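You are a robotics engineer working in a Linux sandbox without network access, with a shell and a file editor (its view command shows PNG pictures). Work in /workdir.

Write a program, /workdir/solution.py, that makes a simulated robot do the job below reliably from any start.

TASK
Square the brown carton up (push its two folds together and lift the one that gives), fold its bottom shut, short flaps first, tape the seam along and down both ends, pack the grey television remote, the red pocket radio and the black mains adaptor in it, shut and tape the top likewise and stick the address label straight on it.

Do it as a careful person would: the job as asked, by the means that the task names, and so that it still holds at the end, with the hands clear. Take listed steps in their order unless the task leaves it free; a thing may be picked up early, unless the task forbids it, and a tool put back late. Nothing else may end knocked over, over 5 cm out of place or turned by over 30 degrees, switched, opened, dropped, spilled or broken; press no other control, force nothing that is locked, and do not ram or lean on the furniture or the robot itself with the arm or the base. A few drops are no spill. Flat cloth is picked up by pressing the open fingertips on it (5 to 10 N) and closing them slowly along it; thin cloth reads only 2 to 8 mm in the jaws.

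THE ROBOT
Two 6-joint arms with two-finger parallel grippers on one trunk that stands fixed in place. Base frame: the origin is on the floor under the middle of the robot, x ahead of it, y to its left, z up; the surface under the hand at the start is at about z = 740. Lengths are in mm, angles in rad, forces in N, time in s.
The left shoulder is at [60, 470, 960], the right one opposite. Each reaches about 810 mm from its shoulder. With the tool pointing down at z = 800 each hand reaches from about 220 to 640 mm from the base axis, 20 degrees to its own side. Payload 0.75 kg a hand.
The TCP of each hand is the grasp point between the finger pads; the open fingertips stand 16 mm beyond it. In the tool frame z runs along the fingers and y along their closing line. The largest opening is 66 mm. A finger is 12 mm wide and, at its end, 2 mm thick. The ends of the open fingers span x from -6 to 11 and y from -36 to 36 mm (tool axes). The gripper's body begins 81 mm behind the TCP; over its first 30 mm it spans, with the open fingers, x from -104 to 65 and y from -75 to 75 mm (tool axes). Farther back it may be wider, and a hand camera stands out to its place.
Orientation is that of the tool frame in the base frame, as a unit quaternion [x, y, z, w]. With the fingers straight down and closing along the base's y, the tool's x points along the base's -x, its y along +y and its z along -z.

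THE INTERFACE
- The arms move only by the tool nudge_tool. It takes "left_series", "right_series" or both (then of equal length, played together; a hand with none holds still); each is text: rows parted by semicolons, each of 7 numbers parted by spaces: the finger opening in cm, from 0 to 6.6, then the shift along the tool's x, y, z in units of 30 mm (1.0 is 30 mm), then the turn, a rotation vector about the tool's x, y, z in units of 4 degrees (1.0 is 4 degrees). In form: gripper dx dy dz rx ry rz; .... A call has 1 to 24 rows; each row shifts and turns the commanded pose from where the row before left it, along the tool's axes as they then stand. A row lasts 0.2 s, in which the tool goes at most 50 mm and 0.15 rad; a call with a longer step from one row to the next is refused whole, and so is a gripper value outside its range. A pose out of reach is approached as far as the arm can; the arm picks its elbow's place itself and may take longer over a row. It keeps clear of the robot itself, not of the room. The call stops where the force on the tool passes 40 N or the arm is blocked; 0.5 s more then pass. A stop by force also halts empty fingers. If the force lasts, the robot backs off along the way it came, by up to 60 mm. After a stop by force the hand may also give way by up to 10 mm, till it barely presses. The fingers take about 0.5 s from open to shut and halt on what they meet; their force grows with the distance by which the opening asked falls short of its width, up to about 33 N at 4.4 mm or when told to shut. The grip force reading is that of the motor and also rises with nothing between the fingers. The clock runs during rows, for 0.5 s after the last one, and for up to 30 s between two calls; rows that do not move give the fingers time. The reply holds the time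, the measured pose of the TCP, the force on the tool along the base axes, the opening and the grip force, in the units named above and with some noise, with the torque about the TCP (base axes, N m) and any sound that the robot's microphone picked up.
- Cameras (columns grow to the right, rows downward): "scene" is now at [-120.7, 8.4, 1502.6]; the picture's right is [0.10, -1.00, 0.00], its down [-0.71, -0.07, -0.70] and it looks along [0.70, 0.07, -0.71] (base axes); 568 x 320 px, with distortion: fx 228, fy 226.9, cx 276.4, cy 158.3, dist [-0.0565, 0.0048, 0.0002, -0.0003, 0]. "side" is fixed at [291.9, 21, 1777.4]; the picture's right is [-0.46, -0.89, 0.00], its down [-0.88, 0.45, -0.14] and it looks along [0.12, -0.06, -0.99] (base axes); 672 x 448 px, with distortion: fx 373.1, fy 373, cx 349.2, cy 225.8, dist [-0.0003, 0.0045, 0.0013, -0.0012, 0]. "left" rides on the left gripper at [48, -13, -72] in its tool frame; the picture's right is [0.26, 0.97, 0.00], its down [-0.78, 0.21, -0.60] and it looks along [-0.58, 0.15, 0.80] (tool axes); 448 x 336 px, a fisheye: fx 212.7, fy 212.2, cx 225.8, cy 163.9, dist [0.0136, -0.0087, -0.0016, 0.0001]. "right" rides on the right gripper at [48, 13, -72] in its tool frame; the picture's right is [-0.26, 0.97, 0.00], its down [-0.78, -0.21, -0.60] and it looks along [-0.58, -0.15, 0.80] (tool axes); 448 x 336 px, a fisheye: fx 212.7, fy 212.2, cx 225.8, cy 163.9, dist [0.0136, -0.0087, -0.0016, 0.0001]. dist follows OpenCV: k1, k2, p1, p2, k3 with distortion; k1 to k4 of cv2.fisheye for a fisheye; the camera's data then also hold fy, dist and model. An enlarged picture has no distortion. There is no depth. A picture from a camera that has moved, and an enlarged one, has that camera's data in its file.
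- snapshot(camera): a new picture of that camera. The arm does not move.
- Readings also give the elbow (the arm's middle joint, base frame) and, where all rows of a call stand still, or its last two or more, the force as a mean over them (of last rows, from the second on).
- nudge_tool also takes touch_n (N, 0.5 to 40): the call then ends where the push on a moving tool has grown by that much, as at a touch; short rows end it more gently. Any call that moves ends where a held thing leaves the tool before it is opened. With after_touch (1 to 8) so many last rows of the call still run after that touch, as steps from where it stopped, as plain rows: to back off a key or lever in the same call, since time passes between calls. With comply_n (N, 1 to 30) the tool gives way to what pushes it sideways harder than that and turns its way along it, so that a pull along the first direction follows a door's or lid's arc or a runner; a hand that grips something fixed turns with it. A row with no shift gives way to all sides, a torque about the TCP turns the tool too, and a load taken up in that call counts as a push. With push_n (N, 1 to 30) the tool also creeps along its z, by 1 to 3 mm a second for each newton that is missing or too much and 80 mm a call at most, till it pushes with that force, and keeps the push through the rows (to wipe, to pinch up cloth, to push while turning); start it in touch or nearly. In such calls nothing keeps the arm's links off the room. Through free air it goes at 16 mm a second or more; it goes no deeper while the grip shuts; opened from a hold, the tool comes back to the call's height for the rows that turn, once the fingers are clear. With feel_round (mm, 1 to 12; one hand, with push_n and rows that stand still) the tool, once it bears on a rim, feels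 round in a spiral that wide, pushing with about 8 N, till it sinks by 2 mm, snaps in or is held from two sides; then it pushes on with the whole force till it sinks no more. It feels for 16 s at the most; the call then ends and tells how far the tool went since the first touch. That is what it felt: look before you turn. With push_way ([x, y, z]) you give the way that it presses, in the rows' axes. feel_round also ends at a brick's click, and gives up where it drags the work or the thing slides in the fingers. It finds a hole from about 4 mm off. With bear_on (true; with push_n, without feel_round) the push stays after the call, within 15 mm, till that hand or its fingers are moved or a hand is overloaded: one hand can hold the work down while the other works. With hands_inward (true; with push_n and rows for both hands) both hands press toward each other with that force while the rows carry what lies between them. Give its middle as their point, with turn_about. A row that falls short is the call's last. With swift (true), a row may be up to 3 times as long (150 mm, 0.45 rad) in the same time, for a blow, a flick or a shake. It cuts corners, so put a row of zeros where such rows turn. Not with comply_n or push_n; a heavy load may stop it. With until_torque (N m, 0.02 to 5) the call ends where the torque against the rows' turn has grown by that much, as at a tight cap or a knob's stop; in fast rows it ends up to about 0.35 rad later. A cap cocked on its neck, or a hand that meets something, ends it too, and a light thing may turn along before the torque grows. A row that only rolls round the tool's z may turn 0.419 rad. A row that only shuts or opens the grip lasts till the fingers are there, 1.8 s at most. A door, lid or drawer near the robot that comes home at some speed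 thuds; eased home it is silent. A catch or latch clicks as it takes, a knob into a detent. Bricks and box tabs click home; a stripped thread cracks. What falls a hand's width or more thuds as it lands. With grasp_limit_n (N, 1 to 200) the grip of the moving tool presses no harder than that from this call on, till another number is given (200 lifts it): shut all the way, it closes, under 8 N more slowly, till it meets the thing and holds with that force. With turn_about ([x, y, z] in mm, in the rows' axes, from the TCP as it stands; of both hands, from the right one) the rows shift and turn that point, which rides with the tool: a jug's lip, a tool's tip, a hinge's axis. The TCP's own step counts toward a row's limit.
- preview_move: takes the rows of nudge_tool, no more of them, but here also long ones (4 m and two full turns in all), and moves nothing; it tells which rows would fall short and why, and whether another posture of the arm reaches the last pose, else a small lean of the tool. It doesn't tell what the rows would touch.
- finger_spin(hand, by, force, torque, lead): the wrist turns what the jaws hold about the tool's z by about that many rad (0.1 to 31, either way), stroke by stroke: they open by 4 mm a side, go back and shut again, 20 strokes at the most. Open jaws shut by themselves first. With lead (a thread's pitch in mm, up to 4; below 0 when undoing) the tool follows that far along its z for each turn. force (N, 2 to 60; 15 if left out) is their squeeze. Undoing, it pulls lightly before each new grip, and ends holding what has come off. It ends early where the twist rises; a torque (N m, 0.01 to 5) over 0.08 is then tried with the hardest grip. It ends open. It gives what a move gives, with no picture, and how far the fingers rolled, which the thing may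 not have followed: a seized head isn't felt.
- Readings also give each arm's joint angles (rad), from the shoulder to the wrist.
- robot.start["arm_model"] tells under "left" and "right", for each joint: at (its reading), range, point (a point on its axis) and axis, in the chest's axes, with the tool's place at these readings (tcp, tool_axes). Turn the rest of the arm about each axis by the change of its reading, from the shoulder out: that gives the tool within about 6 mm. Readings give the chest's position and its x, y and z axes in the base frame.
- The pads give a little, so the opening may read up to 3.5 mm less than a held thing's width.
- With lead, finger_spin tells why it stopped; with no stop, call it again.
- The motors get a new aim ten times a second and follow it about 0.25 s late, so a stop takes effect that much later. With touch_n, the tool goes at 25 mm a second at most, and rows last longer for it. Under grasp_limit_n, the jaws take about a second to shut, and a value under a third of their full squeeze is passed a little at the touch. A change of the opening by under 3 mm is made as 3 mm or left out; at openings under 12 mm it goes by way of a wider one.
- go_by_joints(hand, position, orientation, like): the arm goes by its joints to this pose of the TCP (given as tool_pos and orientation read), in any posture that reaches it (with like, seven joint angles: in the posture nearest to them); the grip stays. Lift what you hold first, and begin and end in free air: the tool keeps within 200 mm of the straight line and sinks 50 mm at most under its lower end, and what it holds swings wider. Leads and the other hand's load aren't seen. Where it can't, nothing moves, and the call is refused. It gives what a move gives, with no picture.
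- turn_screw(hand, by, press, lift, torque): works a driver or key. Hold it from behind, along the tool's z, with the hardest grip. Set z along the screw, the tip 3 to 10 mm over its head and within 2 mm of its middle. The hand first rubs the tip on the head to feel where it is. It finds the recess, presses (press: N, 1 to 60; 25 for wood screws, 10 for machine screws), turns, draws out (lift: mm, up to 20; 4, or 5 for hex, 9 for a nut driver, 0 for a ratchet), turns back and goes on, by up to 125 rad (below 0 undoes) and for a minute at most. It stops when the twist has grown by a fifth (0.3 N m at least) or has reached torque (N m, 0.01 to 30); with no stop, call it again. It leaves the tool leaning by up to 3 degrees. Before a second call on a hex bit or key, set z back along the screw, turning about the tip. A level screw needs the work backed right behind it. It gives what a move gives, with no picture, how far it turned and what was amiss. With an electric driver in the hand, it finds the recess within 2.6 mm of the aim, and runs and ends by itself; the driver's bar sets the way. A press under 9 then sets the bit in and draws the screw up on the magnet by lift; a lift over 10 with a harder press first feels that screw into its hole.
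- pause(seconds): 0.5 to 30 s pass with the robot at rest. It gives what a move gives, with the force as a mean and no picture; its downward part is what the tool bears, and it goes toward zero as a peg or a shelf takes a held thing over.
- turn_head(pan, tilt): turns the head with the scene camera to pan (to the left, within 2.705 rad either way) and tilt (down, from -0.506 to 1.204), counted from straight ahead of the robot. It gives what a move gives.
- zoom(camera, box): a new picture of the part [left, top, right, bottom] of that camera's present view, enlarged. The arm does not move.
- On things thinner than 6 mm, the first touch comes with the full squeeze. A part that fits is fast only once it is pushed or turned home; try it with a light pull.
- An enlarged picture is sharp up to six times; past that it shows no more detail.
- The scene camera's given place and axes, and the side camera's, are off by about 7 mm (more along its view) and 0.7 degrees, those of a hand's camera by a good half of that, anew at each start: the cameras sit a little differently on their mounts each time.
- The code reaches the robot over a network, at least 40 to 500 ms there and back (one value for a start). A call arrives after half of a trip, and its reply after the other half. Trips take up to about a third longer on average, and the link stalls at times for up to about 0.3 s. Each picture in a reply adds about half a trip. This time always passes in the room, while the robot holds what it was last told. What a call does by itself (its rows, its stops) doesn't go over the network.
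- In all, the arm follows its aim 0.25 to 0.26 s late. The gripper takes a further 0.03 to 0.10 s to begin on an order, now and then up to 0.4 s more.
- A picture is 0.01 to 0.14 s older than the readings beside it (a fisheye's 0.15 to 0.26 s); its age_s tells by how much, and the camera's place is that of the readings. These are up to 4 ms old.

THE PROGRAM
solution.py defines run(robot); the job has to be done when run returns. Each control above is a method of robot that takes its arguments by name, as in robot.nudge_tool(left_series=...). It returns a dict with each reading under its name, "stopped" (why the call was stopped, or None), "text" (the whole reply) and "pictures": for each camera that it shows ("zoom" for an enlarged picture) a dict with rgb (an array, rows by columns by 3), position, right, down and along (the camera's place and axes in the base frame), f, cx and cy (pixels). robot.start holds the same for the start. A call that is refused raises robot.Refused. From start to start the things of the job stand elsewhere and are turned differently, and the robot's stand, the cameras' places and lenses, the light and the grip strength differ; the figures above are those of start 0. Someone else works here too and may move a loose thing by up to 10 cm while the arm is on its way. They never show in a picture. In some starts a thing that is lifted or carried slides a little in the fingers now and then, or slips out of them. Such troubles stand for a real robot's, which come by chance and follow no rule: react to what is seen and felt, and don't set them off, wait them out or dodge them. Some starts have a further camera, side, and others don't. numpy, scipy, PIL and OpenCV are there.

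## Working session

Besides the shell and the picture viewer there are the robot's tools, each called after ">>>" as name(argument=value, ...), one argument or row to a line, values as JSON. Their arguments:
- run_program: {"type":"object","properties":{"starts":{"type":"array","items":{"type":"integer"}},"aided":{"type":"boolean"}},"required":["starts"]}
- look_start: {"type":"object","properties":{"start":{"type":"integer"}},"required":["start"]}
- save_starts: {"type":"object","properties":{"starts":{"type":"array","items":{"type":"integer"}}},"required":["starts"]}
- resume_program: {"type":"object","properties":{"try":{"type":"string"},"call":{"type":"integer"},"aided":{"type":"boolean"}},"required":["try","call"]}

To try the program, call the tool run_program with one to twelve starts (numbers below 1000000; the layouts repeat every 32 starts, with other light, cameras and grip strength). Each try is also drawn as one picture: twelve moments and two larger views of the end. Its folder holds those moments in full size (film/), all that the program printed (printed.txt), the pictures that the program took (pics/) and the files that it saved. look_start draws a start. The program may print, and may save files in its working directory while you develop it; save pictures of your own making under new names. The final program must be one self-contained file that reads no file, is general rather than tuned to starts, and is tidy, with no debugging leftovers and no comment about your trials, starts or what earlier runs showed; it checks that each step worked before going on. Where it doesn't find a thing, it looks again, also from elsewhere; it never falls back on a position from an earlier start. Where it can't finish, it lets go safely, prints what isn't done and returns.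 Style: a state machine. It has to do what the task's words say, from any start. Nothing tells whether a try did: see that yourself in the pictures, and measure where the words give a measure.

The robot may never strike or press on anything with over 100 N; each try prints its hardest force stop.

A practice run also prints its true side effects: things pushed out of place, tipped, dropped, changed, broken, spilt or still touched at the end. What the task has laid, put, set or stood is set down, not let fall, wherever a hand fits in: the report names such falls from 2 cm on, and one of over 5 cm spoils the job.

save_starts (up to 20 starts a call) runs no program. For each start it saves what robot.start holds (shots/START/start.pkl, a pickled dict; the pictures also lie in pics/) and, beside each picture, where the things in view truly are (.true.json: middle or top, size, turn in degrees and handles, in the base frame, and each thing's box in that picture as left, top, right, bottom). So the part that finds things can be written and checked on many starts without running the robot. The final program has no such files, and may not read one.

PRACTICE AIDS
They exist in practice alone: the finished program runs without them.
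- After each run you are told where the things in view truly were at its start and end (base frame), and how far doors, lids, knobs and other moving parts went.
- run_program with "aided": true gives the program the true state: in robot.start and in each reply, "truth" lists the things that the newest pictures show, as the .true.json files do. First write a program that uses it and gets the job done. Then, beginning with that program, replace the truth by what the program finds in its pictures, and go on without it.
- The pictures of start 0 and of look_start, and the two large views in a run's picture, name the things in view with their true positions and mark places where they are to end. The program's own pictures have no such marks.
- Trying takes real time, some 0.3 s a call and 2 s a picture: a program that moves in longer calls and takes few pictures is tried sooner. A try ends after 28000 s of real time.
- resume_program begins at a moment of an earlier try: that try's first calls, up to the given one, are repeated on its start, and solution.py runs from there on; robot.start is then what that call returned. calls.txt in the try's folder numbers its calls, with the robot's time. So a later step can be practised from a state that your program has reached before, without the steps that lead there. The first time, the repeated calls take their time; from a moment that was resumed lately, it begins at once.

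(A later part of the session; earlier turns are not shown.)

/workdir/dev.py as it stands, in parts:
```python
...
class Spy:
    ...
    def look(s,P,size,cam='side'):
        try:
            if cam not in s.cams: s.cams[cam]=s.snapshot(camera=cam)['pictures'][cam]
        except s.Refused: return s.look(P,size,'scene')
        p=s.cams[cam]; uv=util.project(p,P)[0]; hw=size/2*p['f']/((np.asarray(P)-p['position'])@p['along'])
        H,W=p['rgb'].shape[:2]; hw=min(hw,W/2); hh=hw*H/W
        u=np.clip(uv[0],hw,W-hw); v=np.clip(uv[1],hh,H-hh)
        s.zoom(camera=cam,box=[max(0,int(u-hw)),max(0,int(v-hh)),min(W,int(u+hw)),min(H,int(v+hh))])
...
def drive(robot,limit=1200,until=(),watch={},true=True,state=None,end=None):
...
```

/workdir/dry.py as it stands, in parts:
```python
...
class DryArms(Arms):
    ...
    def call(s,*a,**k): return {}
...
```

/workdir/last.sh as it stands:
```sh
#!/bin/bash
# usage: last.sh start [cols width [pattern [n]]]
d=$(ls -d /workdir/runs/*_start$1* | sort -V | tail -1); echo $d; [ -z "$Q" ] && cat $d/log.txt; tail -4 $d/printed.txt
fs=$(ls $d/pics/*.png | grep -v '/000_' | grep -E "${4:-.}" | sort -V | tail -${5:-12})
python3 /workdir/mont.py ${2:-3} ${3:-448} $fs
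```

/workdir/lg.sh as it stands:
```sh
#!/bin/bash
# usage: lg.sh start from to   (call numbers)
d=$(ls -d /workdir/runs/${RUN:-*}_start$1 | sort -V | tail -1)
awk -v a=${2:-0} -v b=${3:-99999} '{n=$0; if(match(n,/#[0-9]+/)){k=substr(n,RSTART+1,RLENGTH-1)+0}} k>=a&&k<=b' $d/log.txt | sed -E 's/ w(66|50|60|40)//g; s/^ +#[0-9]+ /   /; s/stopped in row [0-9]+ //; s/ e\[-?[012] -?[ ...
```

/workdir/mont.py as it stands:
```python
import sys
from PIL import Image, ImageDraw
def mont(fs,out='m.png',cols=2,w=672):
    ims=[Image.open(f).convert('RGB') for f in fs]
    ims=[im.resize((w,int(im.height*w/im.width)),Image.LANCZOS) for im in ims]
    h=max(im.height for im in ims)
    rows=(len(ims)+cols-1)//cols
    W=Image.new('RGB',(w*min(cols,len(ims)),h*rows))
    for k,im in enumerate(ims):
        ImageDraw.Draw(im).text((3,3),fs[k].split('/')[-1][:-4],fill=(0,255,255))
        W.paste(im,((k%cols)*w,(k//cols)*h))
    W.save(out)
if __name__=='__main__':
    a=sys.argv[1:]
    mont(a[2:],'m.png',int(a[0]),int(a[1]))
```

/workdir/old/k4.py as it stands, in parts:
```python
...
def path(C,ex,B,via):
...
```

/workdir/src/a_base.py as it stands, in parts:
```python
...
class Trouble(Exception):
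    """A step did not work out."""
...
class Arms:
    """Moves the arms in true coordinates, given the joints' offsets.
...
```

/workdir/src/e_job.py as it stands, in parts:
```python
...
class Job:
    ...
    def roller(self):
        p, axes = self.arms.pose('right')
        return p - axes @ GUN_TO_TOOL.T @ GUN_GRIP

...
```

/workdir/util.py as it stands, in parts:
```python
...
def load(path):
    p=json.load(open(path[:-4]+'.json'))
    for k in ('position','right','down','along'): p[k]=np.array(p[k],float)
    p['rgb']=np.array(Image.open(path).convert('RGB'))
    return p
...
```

View /workdir/m.png

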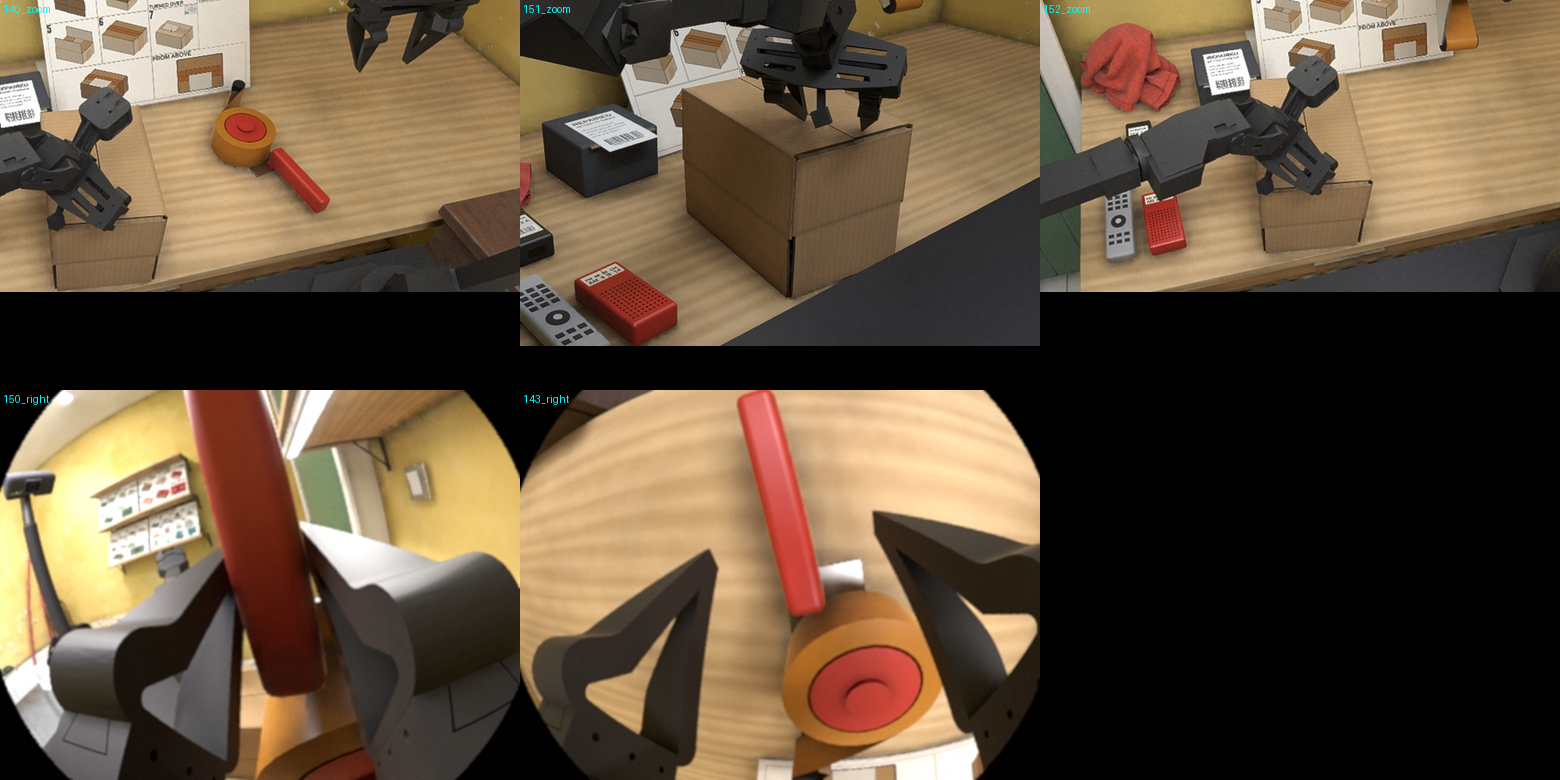

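```bash
cd /workdir && python3 - <<'E'
import pickle
d=pickle.load(open('runs/064_start29/data/'+sorted(f for f in __import__('os').listdir('runs/064_start29/data') if 'gun' in f)[0],'rb'))
print(d['truth']['red tape gun'])
E
cat > solution.py <<'E'
import sys; sys.path.insert(0,'/workdir')
from dev import *
_shift=Arms.shift
def shift(s,hand,by,**k):
    S=s.robot
    if hand=='left':
        S.look(S.job.roller(),200,'scene'); _shift(s,hand,by+40*Z+60*Y,**k); S.look(S.job.roller(),200,'scene'); S.look(S.job.roller(),200,'side'); s.call('snapshot',camera='left'); raise Trouble('stop')
    _shift(s,hand,by,**k)
Arms.shift=shift
def run(robot):
    drive(robot,1200)
E
```

```text
{'name': 'red tape gun', 'centre': [455.0, -510.0, 769.0], 'size': [307.0, 125.0, 58.0], 'yaw': 10.0, 'tilt': 0, 'foot_top_z': [740.0, 798.0], 'handles': [[366.0, -543.0, 769.0]], 't': 191.7}
```

>>> resume_program(
  try="064_start29",
  call=128,
  aided=true,
)

```text
start 29: the program ran to its end; ended at 250 s after 21 calls; force stops 0; side effects: parcel gun is still touched; picture: runs/065_start29/film.png
truly, at the start (base frame, mm): brown carton middle [425.0, -130.0, 742.0], turned -90.0 degrees; grey television remote middle [390.0, 125.0, 750.0], turned -90.0 degrees; brown carton inside top [385.0, -130.0, 818.0], turned -90.0 degrees; red pocket radio middle [370.0, 42.0, 754.0], turned -90.0 degrees; black mains adaptor middle [545.0, 80.0, 755.0], turned -90.0 degrees; address label middle [629.0, -100.0, 815.0], turned -90.0 degrees; brown carton left bottom flap middle [345.0, -95.0, 748.0], turned to 0.0 degrees (shut 90.0, open 0.0); brown carton front bottom flap middle [341.0, -130.0, 742.0], turned to 0.0 degrees (shut 90.0, open 0.0); brown carton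 left wall middle [425.0, -95.0, 748.0], turned to 2.0 degrees (shut 90.0, open 0.0); brown carton back bottom flap middle [341.0, -280.0, 751.0], turned to 0.0 degrees (shut 90.0, open 0.0); brown carton back wall middle [425.0, -280.0, 751.0], turned to 178.0 degrees (shut 90.0, open 0.0); brown carton right bottom flap middle [345.0, -315.0, 744.0], turned to -0.0 degrees (shut 90.0, open 0.0); brown carton left top flap middle [505.0, -95.0, 748.0], turned to 0.0 degrees (shut 90.0, open 0.0); brown carton front top flap middle [509.0, -130.0, 742.0], turned to 0.0 degrees (shut 90.0, open 0.0); brown carton back top flap middle [509.0, -280.0, 751.0], turned to 0.0 degrees (shut 90.0, open 0.0); label feeder middle [655.0, -100.0, 777.0], turned -90.0 degrees
truly, at the end (base frame, mm): brown carton middle [388.0, -98.0, 861.0], turned 171.0 degrees; grey television remote middle [390.0, 125.0, 750.0], turned -90.0 degrees; brown carton inside top [376.0, -173.0, 901.0], turned 171.0 degrees; red pocket radio middle [366.0, 55.0, 754.0], turned -87.0 degrees; black mains adaptor middle [545.0, 80.0, 755.0], turned -90.0 degrees; address label middle [629.0, -100.0, 815.0], turned -90.0 degrees; red tape gun middle [490.0, -191.0, 1045.0], turned 155.0 degrees; brown carton right bottom flap middle [304.0, -162.0, 903.0], turned to 90.2 degrees (shut 90.0, open 0.0); brown carton front bottom flap middle [382.0, -135.0, 907.0], turned to 89.4 degrees (shut 90.0, open 0.0); brown carton right wall middle [266.0, -156.0, 861.0], turned to 90.7 degrees (shut 90.0, open 0.0); brown carton back bottom flap middle [372.0, -212.0, 907.0], turned to 90.3 degrees (shut 90.0, open 0.0); brown carton left bottom flap middle [450.0, -186.0, 903.0], turned to 90.4 degrees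 (shut 90.0, open 0.0); brown carton back wall middle [366.0, -250.0, 861.0], turned to 89.3 degrees (shut 90.0, open 0.0); brown carton right top flap middle [266.0, -156.0, 781.0], turned to 0.0 degrees (shut 90.0, open 0.0); brown carton front top flap middle [387.0, -103.0, 778.0], turned to 7.0 degrees (shut 90.0, open 0.0); brown carton left wall middle [487.0, -192.0, 861.0], turned to 90.7 degrees (shut 90.0, open 0.0)
truly, parts that move: brown carton left bottom flap turns from 90 (shut) to 0 (open) degrees: 0 at the start, -0.3 to 145.6 on the way, 90.4 at the end; brown carton front bottom flap turns from 90 (shut) to 0 (open) degrees: 0 at the start, 0 to 90.4 on the way, 89.4 at the end; brown carton left wall turns from 90 (shut) to 0 (open) degrees: 2 at the start, 2 to 135 on the way, 90.7 at the end; brown carton back bottom flap turns from 90 (shut) to 0 (open) degrees: 0 at the start, -7.5 to 90.4 on the way, 90.3 at the end; brown carton back wall turns from 90 (shut) to 0 (open) degrees: 178 at the start, 45 to 178 on the way, 89.3 at the end; brown carton right bottom flap turns from 90 (shut) to 0 (open) degrees: -0 at the start, -0 to 141.8 on the way, 90.2 at the end; brown carton left top flap turns from 90 (shut) to 0 (open) degrees: 0 at the start, 0 to 0 on the way, -0 at the end; brown carton front top flap turns from 90 (shut) to 0 (open) degrees: 0 at the start, 0 to 7.1 on the way, 7 at the end
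```

```bash
cd /workdir; W=130 ./lg.sh 29 141 150 | cut -c1-150; Q=1 ./last.sh 29 2 640 . 5
```

```text
#141 tape:249 gun[2 -3 -6] a-0 T0.48 d-35 |R[91 2 12] e[3 -4 10] F[4 0 8] w22
#142 tape:251 gun[3 -4 -6] a-1 T0.53 d-33 |R[55 2 12] e[3 -4 9] F[17 3 -2] w22
#143 tape:252 gun[3 -5 -6] a-1 T0.55 d-35 |R[35 1 12] e[4 -5 9] F[16 3 -1] w22
   heard: snap, rip
#146 tape:254 |L[309 -121 992] e[1 -4 -6] F[8 -22 1] || in[376 -173 901] y-9 sq91 ft7
Traceback (most recent call last):  File "/workdir/src/e_job.py", line 254, in tapejob.Trouble: stop
/workdir/runs/065_start29
```

View /workdir/m.png

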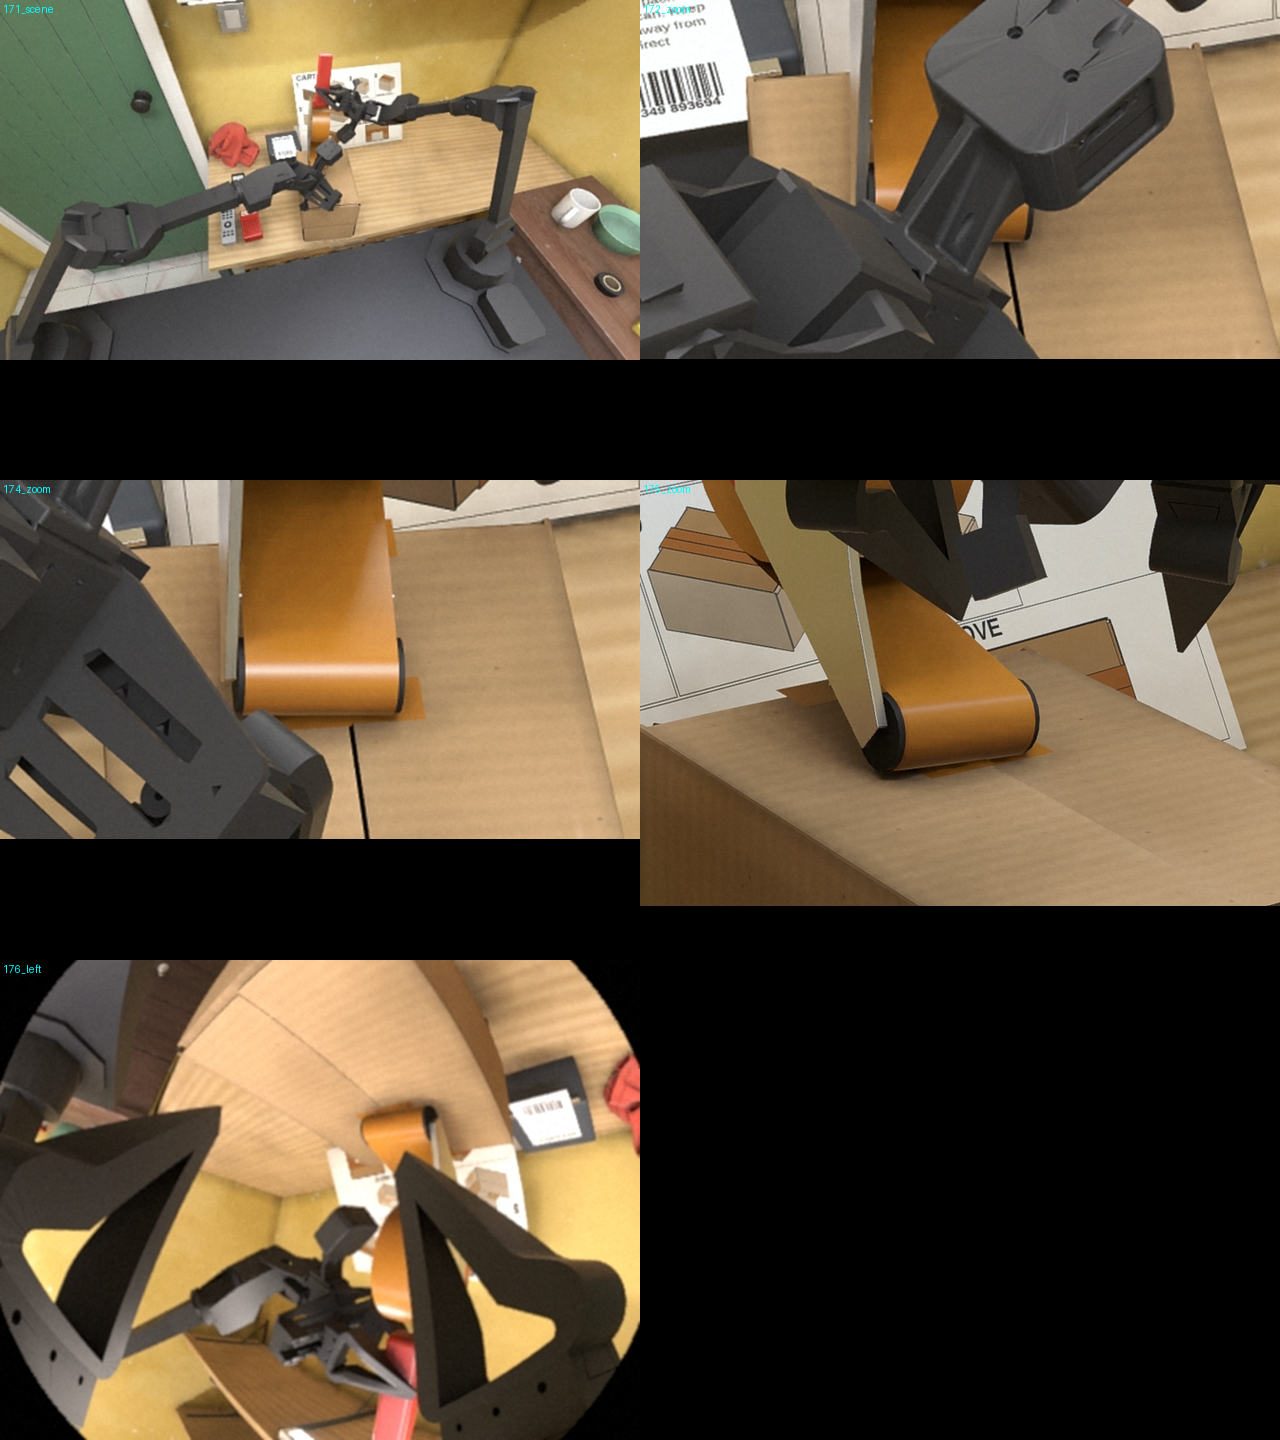

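```bash
cd /workdir && wc -l src/*.py dev.py && cat src/a_base.py
```

```text
  334 src/a_base.py
   47 src/b_things.py
  182 src/c_vision.py
   55 src/d_eyes.py
  515 src/e_job.py
  146 dev.py
 1279 total
"""Squares, folds, tapes, packs, closes and labels a carton with two arms. Lengths in mm, base frame."""
import itertools

import cv2
import numpy as np
from scipy.spatial.transform import Rotation

# ---------------------------------------------------------------- geometry

DEG = np.pi / 180
X, Y, Z = np.eye(3)
TABLE = 740.0
HANDS = ('left', 'right')


class Trouble(Exception):
    """A step did not work out."""


def require(fact, complaint):
    if not fact:
        raise Trouble(complaint)


def unit(v):
    return np.asarray(v, float) / np.linalg.norm(v)


def sind(a):
    return np.sin(a * DEG)


def cosd(a):
    return np.cos(a * DEG)


def rot(axis, degrees):
    return Rotation.from_rotvec(unit(axis) * degrees * DEG).as_matrix()


def heading(degrees):
    return np.array([cosd(degrees), sind(degrees), 0.0])


def azimuth(v):
    return np.arctan2(v[1], v[0]) / DEG


def wrap(a, period=360):
    return (a + period / 2) % period - period / 2


def at_height(p, z):
    return np.array([p[0], p[1], z], float)


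def frame(z, y):
    """Tool axes with the fingers along z, closing as nearly as possible along y."""
    z = unit(z)
    y = unit(y - z * (y @ z))
    return np.stack([np.cross(y, z), y, z], 1)


def leaning(towards, tilt, closing):
    """Tool axes with the fingers down, their tips leading by tilt degrees in a level direction."""
    return frame(-Z * cosd(tilt) + towards * sind(tilt), closing)


def by_tip(tip, axes):
    """The tool pose that puts the fingertips' end at a point."""
    return tip - 16 * axes[:, 2], axes


# ---------------------------------------------------------------- kinematics

UPPER, FORE, TOOL, BEND = 305.9, 300.0, 200.0, 0.1974
LIMITS = np.array([[-3.05, 3.05], [-1.81, 1.22], [0.035, 3.10], [-3.05, 3.05], [-1.83, 2.19], [-3.05, 3.05]])
SHOULDER = {'left': np.array([60.0, 470, 960]), 'right': np.array([60.0, -470, 960])}
SENSE = {'left': np.array([-1.0, 1, 1, -1, 1, -1]), 'right': np.ones(6)}
STIFFNESS = np.array([250.0, 250, 300, 150, 150, 150])
FLANGE = np.array([[0.0, 0, 1], [0, 1, 0], [-1, 0, 0]])
PARK = {'left': np.array([0.25, -0.3, 1.85, 0, 1.55, 0.25]), 'right': np.array([-0.25, -0.3, 1.85, 0, 1.55, -0.25])}


def rx(a):
    c, s = np.cos(a), np.sin(a)
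    return np.array([[1, 0, 0], [0, c, -s], [0, s, c]])


def ry(a):
    c, s = np.cos(a), np.sin(a)
    return np.array([[c, 0, s], [0, 1, 0], [-s, 0, c]])


def rz(a):
    c, s = np.cos(a), np.sin(a)
    return np.array([[c, -s, 0], [s, c, 0], [0, 0, 1]])


def links(hand, q):
    """Elbow, wrist, tool point and tool axes at these joint angles."""
    q = q * SENSE[hand]
    waist = rz(q[0])
    elbow = SHOULDER[hand] + waist @ ry(q[1] + BEND) @ Z * UPPER
    fore = waist @ ry(q[1] + q[2] - np.pi / 2)
    wrist = elbow + fore @ X * FORE
    axes = fore @ rx(q[3]) @ ry(q[4]) @ rx(q[5]) @ FLANGE
    return elbow, wrist, wrist + axes[:, 2] * TOOL, axes


def forward(hand, q):
    return links(hand, q)[2:]


def postures(hand, p, axes, spare=2.0):
    """All joint angles that reach a tool pose with some stretch to spare."""
    w = p - axes[:, 2] * TOOL - SHOULDER[hand]
    d = np.linalg.norm(w)
    if not 40 < d < UPPER + FORE - spare:
        return []
    q0 = np.arctan2(w[1], w[0])
    q1 = np.arctan2(np.hypot(w[0], w[1]), w[2]) - np.arccos((UPPER**2 + d * d - FORE**2) / (2 * UPPER * d)) - BEND
    q2 = np.pi - np.arccos((UPPER**2 + FORE**2 - d * d) / (2 * UPPER * FORE)) + BEND
    m = (rz(q0) @ ry(q1 + q2 - np.pi / 2)).T @ axes @ FLANGE.T
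    found = [np.array([q0, q1, q2, np.arctan2(s * m[1, 0], -s * m[2, 0]), s * np.arccos(np.clip(m[0, 0], -1, 1)),
                       np.arctan2(s * m[0, 1], s * m[0, 2])]) * SENSE[hand] for s in (1, -1)]
    return [q for q in found if np.all(q > LIMITS[:, 0]) and np.all(q < LIMITS[:, 1])]


def solve(hand, p, axes, near=None):
    found = postures(hand, p, axes)
    if not found:
        raise Trouble('the %s hand does not reach %s' % (hand, np.round(p)))
    return min(found, key=lambda q: abs(q[3]) - 0.8 * np.sign(q[4]) if near is None else abs(q - near).sum())


def straight(hand, q, goals, speed=150, spin=40):
    """Joint angles, one set a row, along straight lines through the goal poses."""
    p, axes = forward(hand, q)
    path = []
    for goal, goal_axes in goals:
        turn = Rotation.from_matrix(axes.T @ goal_axes).as_rotvec()
        rows = max(1, int(np.ceil(5 * max(np.linalg.norm(goal - p) / speed, np.linalg.norm(turn) / DEG / spin) - 1e-6)))
        for k in np.arange(1, rows + 1) / rows:
            step = solve(hand, p + (goal - p) * k, axes @ Rotation.from_rotvec(turn * k).as_matrix(), q)
            if abs(step - q).max() > 1.3:
                raise Trouble('the %s wrist cannot follow to %s' % (hand, np.round(goal)))
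            q = step
            path.append(q)
        p, axes = goal, goal_axes
    return path


def swing(start, end):
    rows = max(2, int(np.ceil((abs(end - start) / [0.09, 0.09, 0.11, 0.15, 0.13, 0.15]).max())))
    return [start + (end - start) * k / rows for k in range(1, rows + 1)]


def lead(hand, q, way):
    """How far the motors' aim must be ahead of joints that turn this way, against friction and the arm's weight."""
    elbow, wrist, p = [(v - SHOULDER[hand])[:2] / 1000 for v in links(hand, q)[:3]]
    load = (0.5 * elbow + 0.9 * wrist + 0.6 * p) @ unit(wrist)
    friction = np.array([3.0, 10 + 9 * load, 8.0, 4.5, 4.0, 4.0])
    return (friction * way + [0, -5.6 - 22.3 * load, -3.7, 0, 0, 0]) / 1000


def tip_of(pose):
    return pose[0] + 16 * pose[1][:, 2]


# ---------------------------------------------------------------- arms

class Arms:
    """Moves the arms in true coordinates, given the joints' offsets.

    aim is where a hand is meant to be and sent is what its motors were told. The two differ by the offsets, by the
    lead against friction and by a bias, which makes up for the error that is left or presses on something.
    """

    def __init__(self, robot):
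        self.robot = robot
        self.reply = robot.start
        self.offset = {h: np.zeros(6) for h in HANDS}
        self.opening = dict.fromkeys(HANDS, 66.0)
        self.sent, self.aim, self.way, self.bias = {}, {}, {}, {}
        self.adrift = set(HANDS)
        self.sounds = ''
        for h in HANDS:
            self.halted(h)

    def halted(self, hand):
        """After a stop the motors aim at where the hand is."""
        self.sent[hand], self.aim[hand] = self.read(hand), self.joints(hand)
        self.way[hand], self.bias[hand] = np.zeros(6), np.zeros(6)

    def call(self, control, **arguments):
        try:
            reply = getattr(self.robot, control)(**arguments)
        except self.robot.Refused as refusal:
            raise Trouble('%s was refused: %s' % (control, refusal))
        if 'left_tool_pos' in reply:
            self.reply = reply
        self.sounds += ''.join(line for line in reply['text'].splitlines() if line.startswith('heard'))
        return reply

    def heard(self, sound):
        """Whether this was heard since the last time of asking."""
        sounds, self.sounds = self.sounds, ''
        return sound in sounds

    def read(self, hand):
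        return np.delete(np.array(self.reply[hand + '_joint angles'], float), 2)

    def joints(self, hand):
        return self.read(hand) + self.offset[hand]

    def pose(self, hand):
        return forward(hand, self.joints(hand))

    def tip(self, hand):
        return tip_of(self.pose(hand))

    def target(self, hand):
        return forward(hand, self.aim[hand])

    def width(self, hand):
        return self.reply[hand + '_width']

    def play(self, paths, grips=None, steady=False, bias=None):
        """Runs joint paths together. The bias fades to the given one, or to none, unless steady."""
        rows = max(map(len, paths.values()))
        told = {}
        for h, path in paths.items():
            final = self.bias[h] if steady else (bias or {}).get(h, np.zeros(6))
            told[h] = [self.sent[h]]
            for i in range(rows):
                q = path[min(i, len(path) - 1)]
                self.way[h] = np.clip(self.way[h] + (q - self.aim[h]) / 0.004, -1, 1)
                self.aim[h] = q
                fade = min(1, (i + 1) / min(rows, 3))
                told[h].append(q - self.offset[h] + lead(h, q, self.way[h]) + self.bias[h] + (final - self.bias[h]) * fade)
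            self.bias[h] = final
        self.opening.update(grips or {})
        steps = []
        for i in range(rows):
            parts = 1
            for h, q in told.items():
                (p0, a0), (p1, a1) = forward(h, q[i]), forward(h, q[i + 1])
                parts = max(parts, int(np.ceil(max(np.linalg.norm(p1 - p0) / 47, abs(q[i + 1] - q[i]).max() / 0.2,
                                                   Rotation.from_matrix(a0.T @ a1).magnitude() / 0.145))))
            steps += [{h: q[i] + (q[i + 1] - q[i]) * k / parts for h, q in told.items()} for k in range(1, parts + 1)]
        for first in range(0, len(steps), 24):
            batch = steps[first:first + 24]
            series = {h + '_series': self.series(h, [step[h] for step in batch]) for h in paths}
            if self.call('nudge_tool', **series)['stopped']:
                for h in HANDS:
                    self.halted(h)
                self.adrift.update(HANDS)
                raise Trouble('the arm was stopped')
            self.sent.update(batch[-1])

    def series(self, hand, path):
        p, axes = forward(hand, self.sent[hand])
        rows = []
        for q in path:
            p1, axes1 = forward(hand, q)
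            step = np.r_[axes.T @ (p1 - p) / 30, Rotation.from_matrix(axes.T @ axes1).as_rotvec() / DEG / 4]
            rows.append('%.2f ' % (self.opening[hand] / 10) + ' '.join('%.5f' % v for v in step))
            p, axes = p1, axes1
        return ';'.join(rows)

    def move(self, goals, grips=None, speed=150, spin=35, **options):
        """Straight lines through {hand: poses}. Lists of equal length keep in step."""
        legs = {h: [] for h in goals}
        for i in range(max(map(len, goals.values()))):
            leg = {h: straight(h, legs[h][-1] if legs[h] else self.aim[h], [g[min(i, len(g) - 1)]], speed, spin)
                   for h, g in goals.items()}
            rows = max(map(len, leg.values()))
            for h, path in leg.items():
                known = np.array([legs[h][-1] if legs[h] else self.aim[h]] + path)
                when = np.arange(1, rows + 1) / rows * len(path)
                legs[h] += list(np.stack([np.interp(when, np.arange(len(known)), column) for column in known.T], 1))
        self.play(legs, grips, **options)

    def go(self, hand, *goals, grip=None, **options):
        self.move({hand: goals}, None if grip is None else {hand: grip}, **options)

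    def shift(self, hand, by, **options):
        p, axes = self.target(hand)
        self.go(hand, (p + by, axes), **options)

    def fly(self, goals, grips=None):
        """Joint moves through free air to {hand: pose}."""
        self.play({h: swing(self.aim[h], solve(h, *pose)) for h, pose in goals.items()}, grips)

    def creep(self, goals, grips=None, speed=60):
        """Goes from where the hands really are through {hand: poses}, so that the error so far is made up for."""
        for h in goals:
            self.aim[h] = self.joints(h)
            self.bias[h] = self.sent[h] - self.read(h) - lead(h, self.aim[h], self.way[h])
        self.move(goals, grips, speed=speed, steady=True)

    def settle(self, *hands, within=2.0, tries=2):
        wanted = {h: self.target(h) for h in hands}
        for _ in range(tries):
            off = {h: [pose] for h, pose in wanted.items() if np.linalg.norm(self.pose(h)[0] - pose[0]) > within}
            if off:
                self.creep(off)

    def press(self, forces):
        """Leans on what the fingertips touch with about {hand: force in N}, for as long as the moves are steady."""
        bias = {}
        for h, force in forces.items():
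            q = self.aim[h] = self.joints(h)
            torque = np.array([(tip_of(forward(h, q + step)) - self.tip(h)) @ force for step in np.eye(6) / 1000])
            self.way[h] = np.clip(self.way[h] + torque, -1, 1)
            bias[h] = torque / STIFFNESS
        self.play({h: [self.aim[h]] * 3 for h in forces}, bias=bias)

    def grip(self, hand, opening, rows=3):
        self.play({hand: [self.aim[hand]] * rows}, {hand: opening}, steady=True)

    def park(self, *hands):
        """Swings open hands out of the way. The first time, a move to a given pose makes the motors' aim known."""
        hands = hands or HANDS
        self.play({h: swing(self.aim[h], PARK[h]) for h in hands}, dict.fromkeys(hands, 66))
        for h in self.adrift.intersection(hands):
            sent = PARK[h] - self.offset[h]
            p, axes = forward(h, sent)
            self.call('go_by_joints', hand=h, position=p.tolist(), orientation=Rotation.from_matrix(axes).as_quat().tolist(),
                      like=np.insert(sent, 2, 0).tolist())
            self.halted(h)
            self.sent[h], self.aim[h] = sent, PARK[h]
            self.adrift.remove(h)
```

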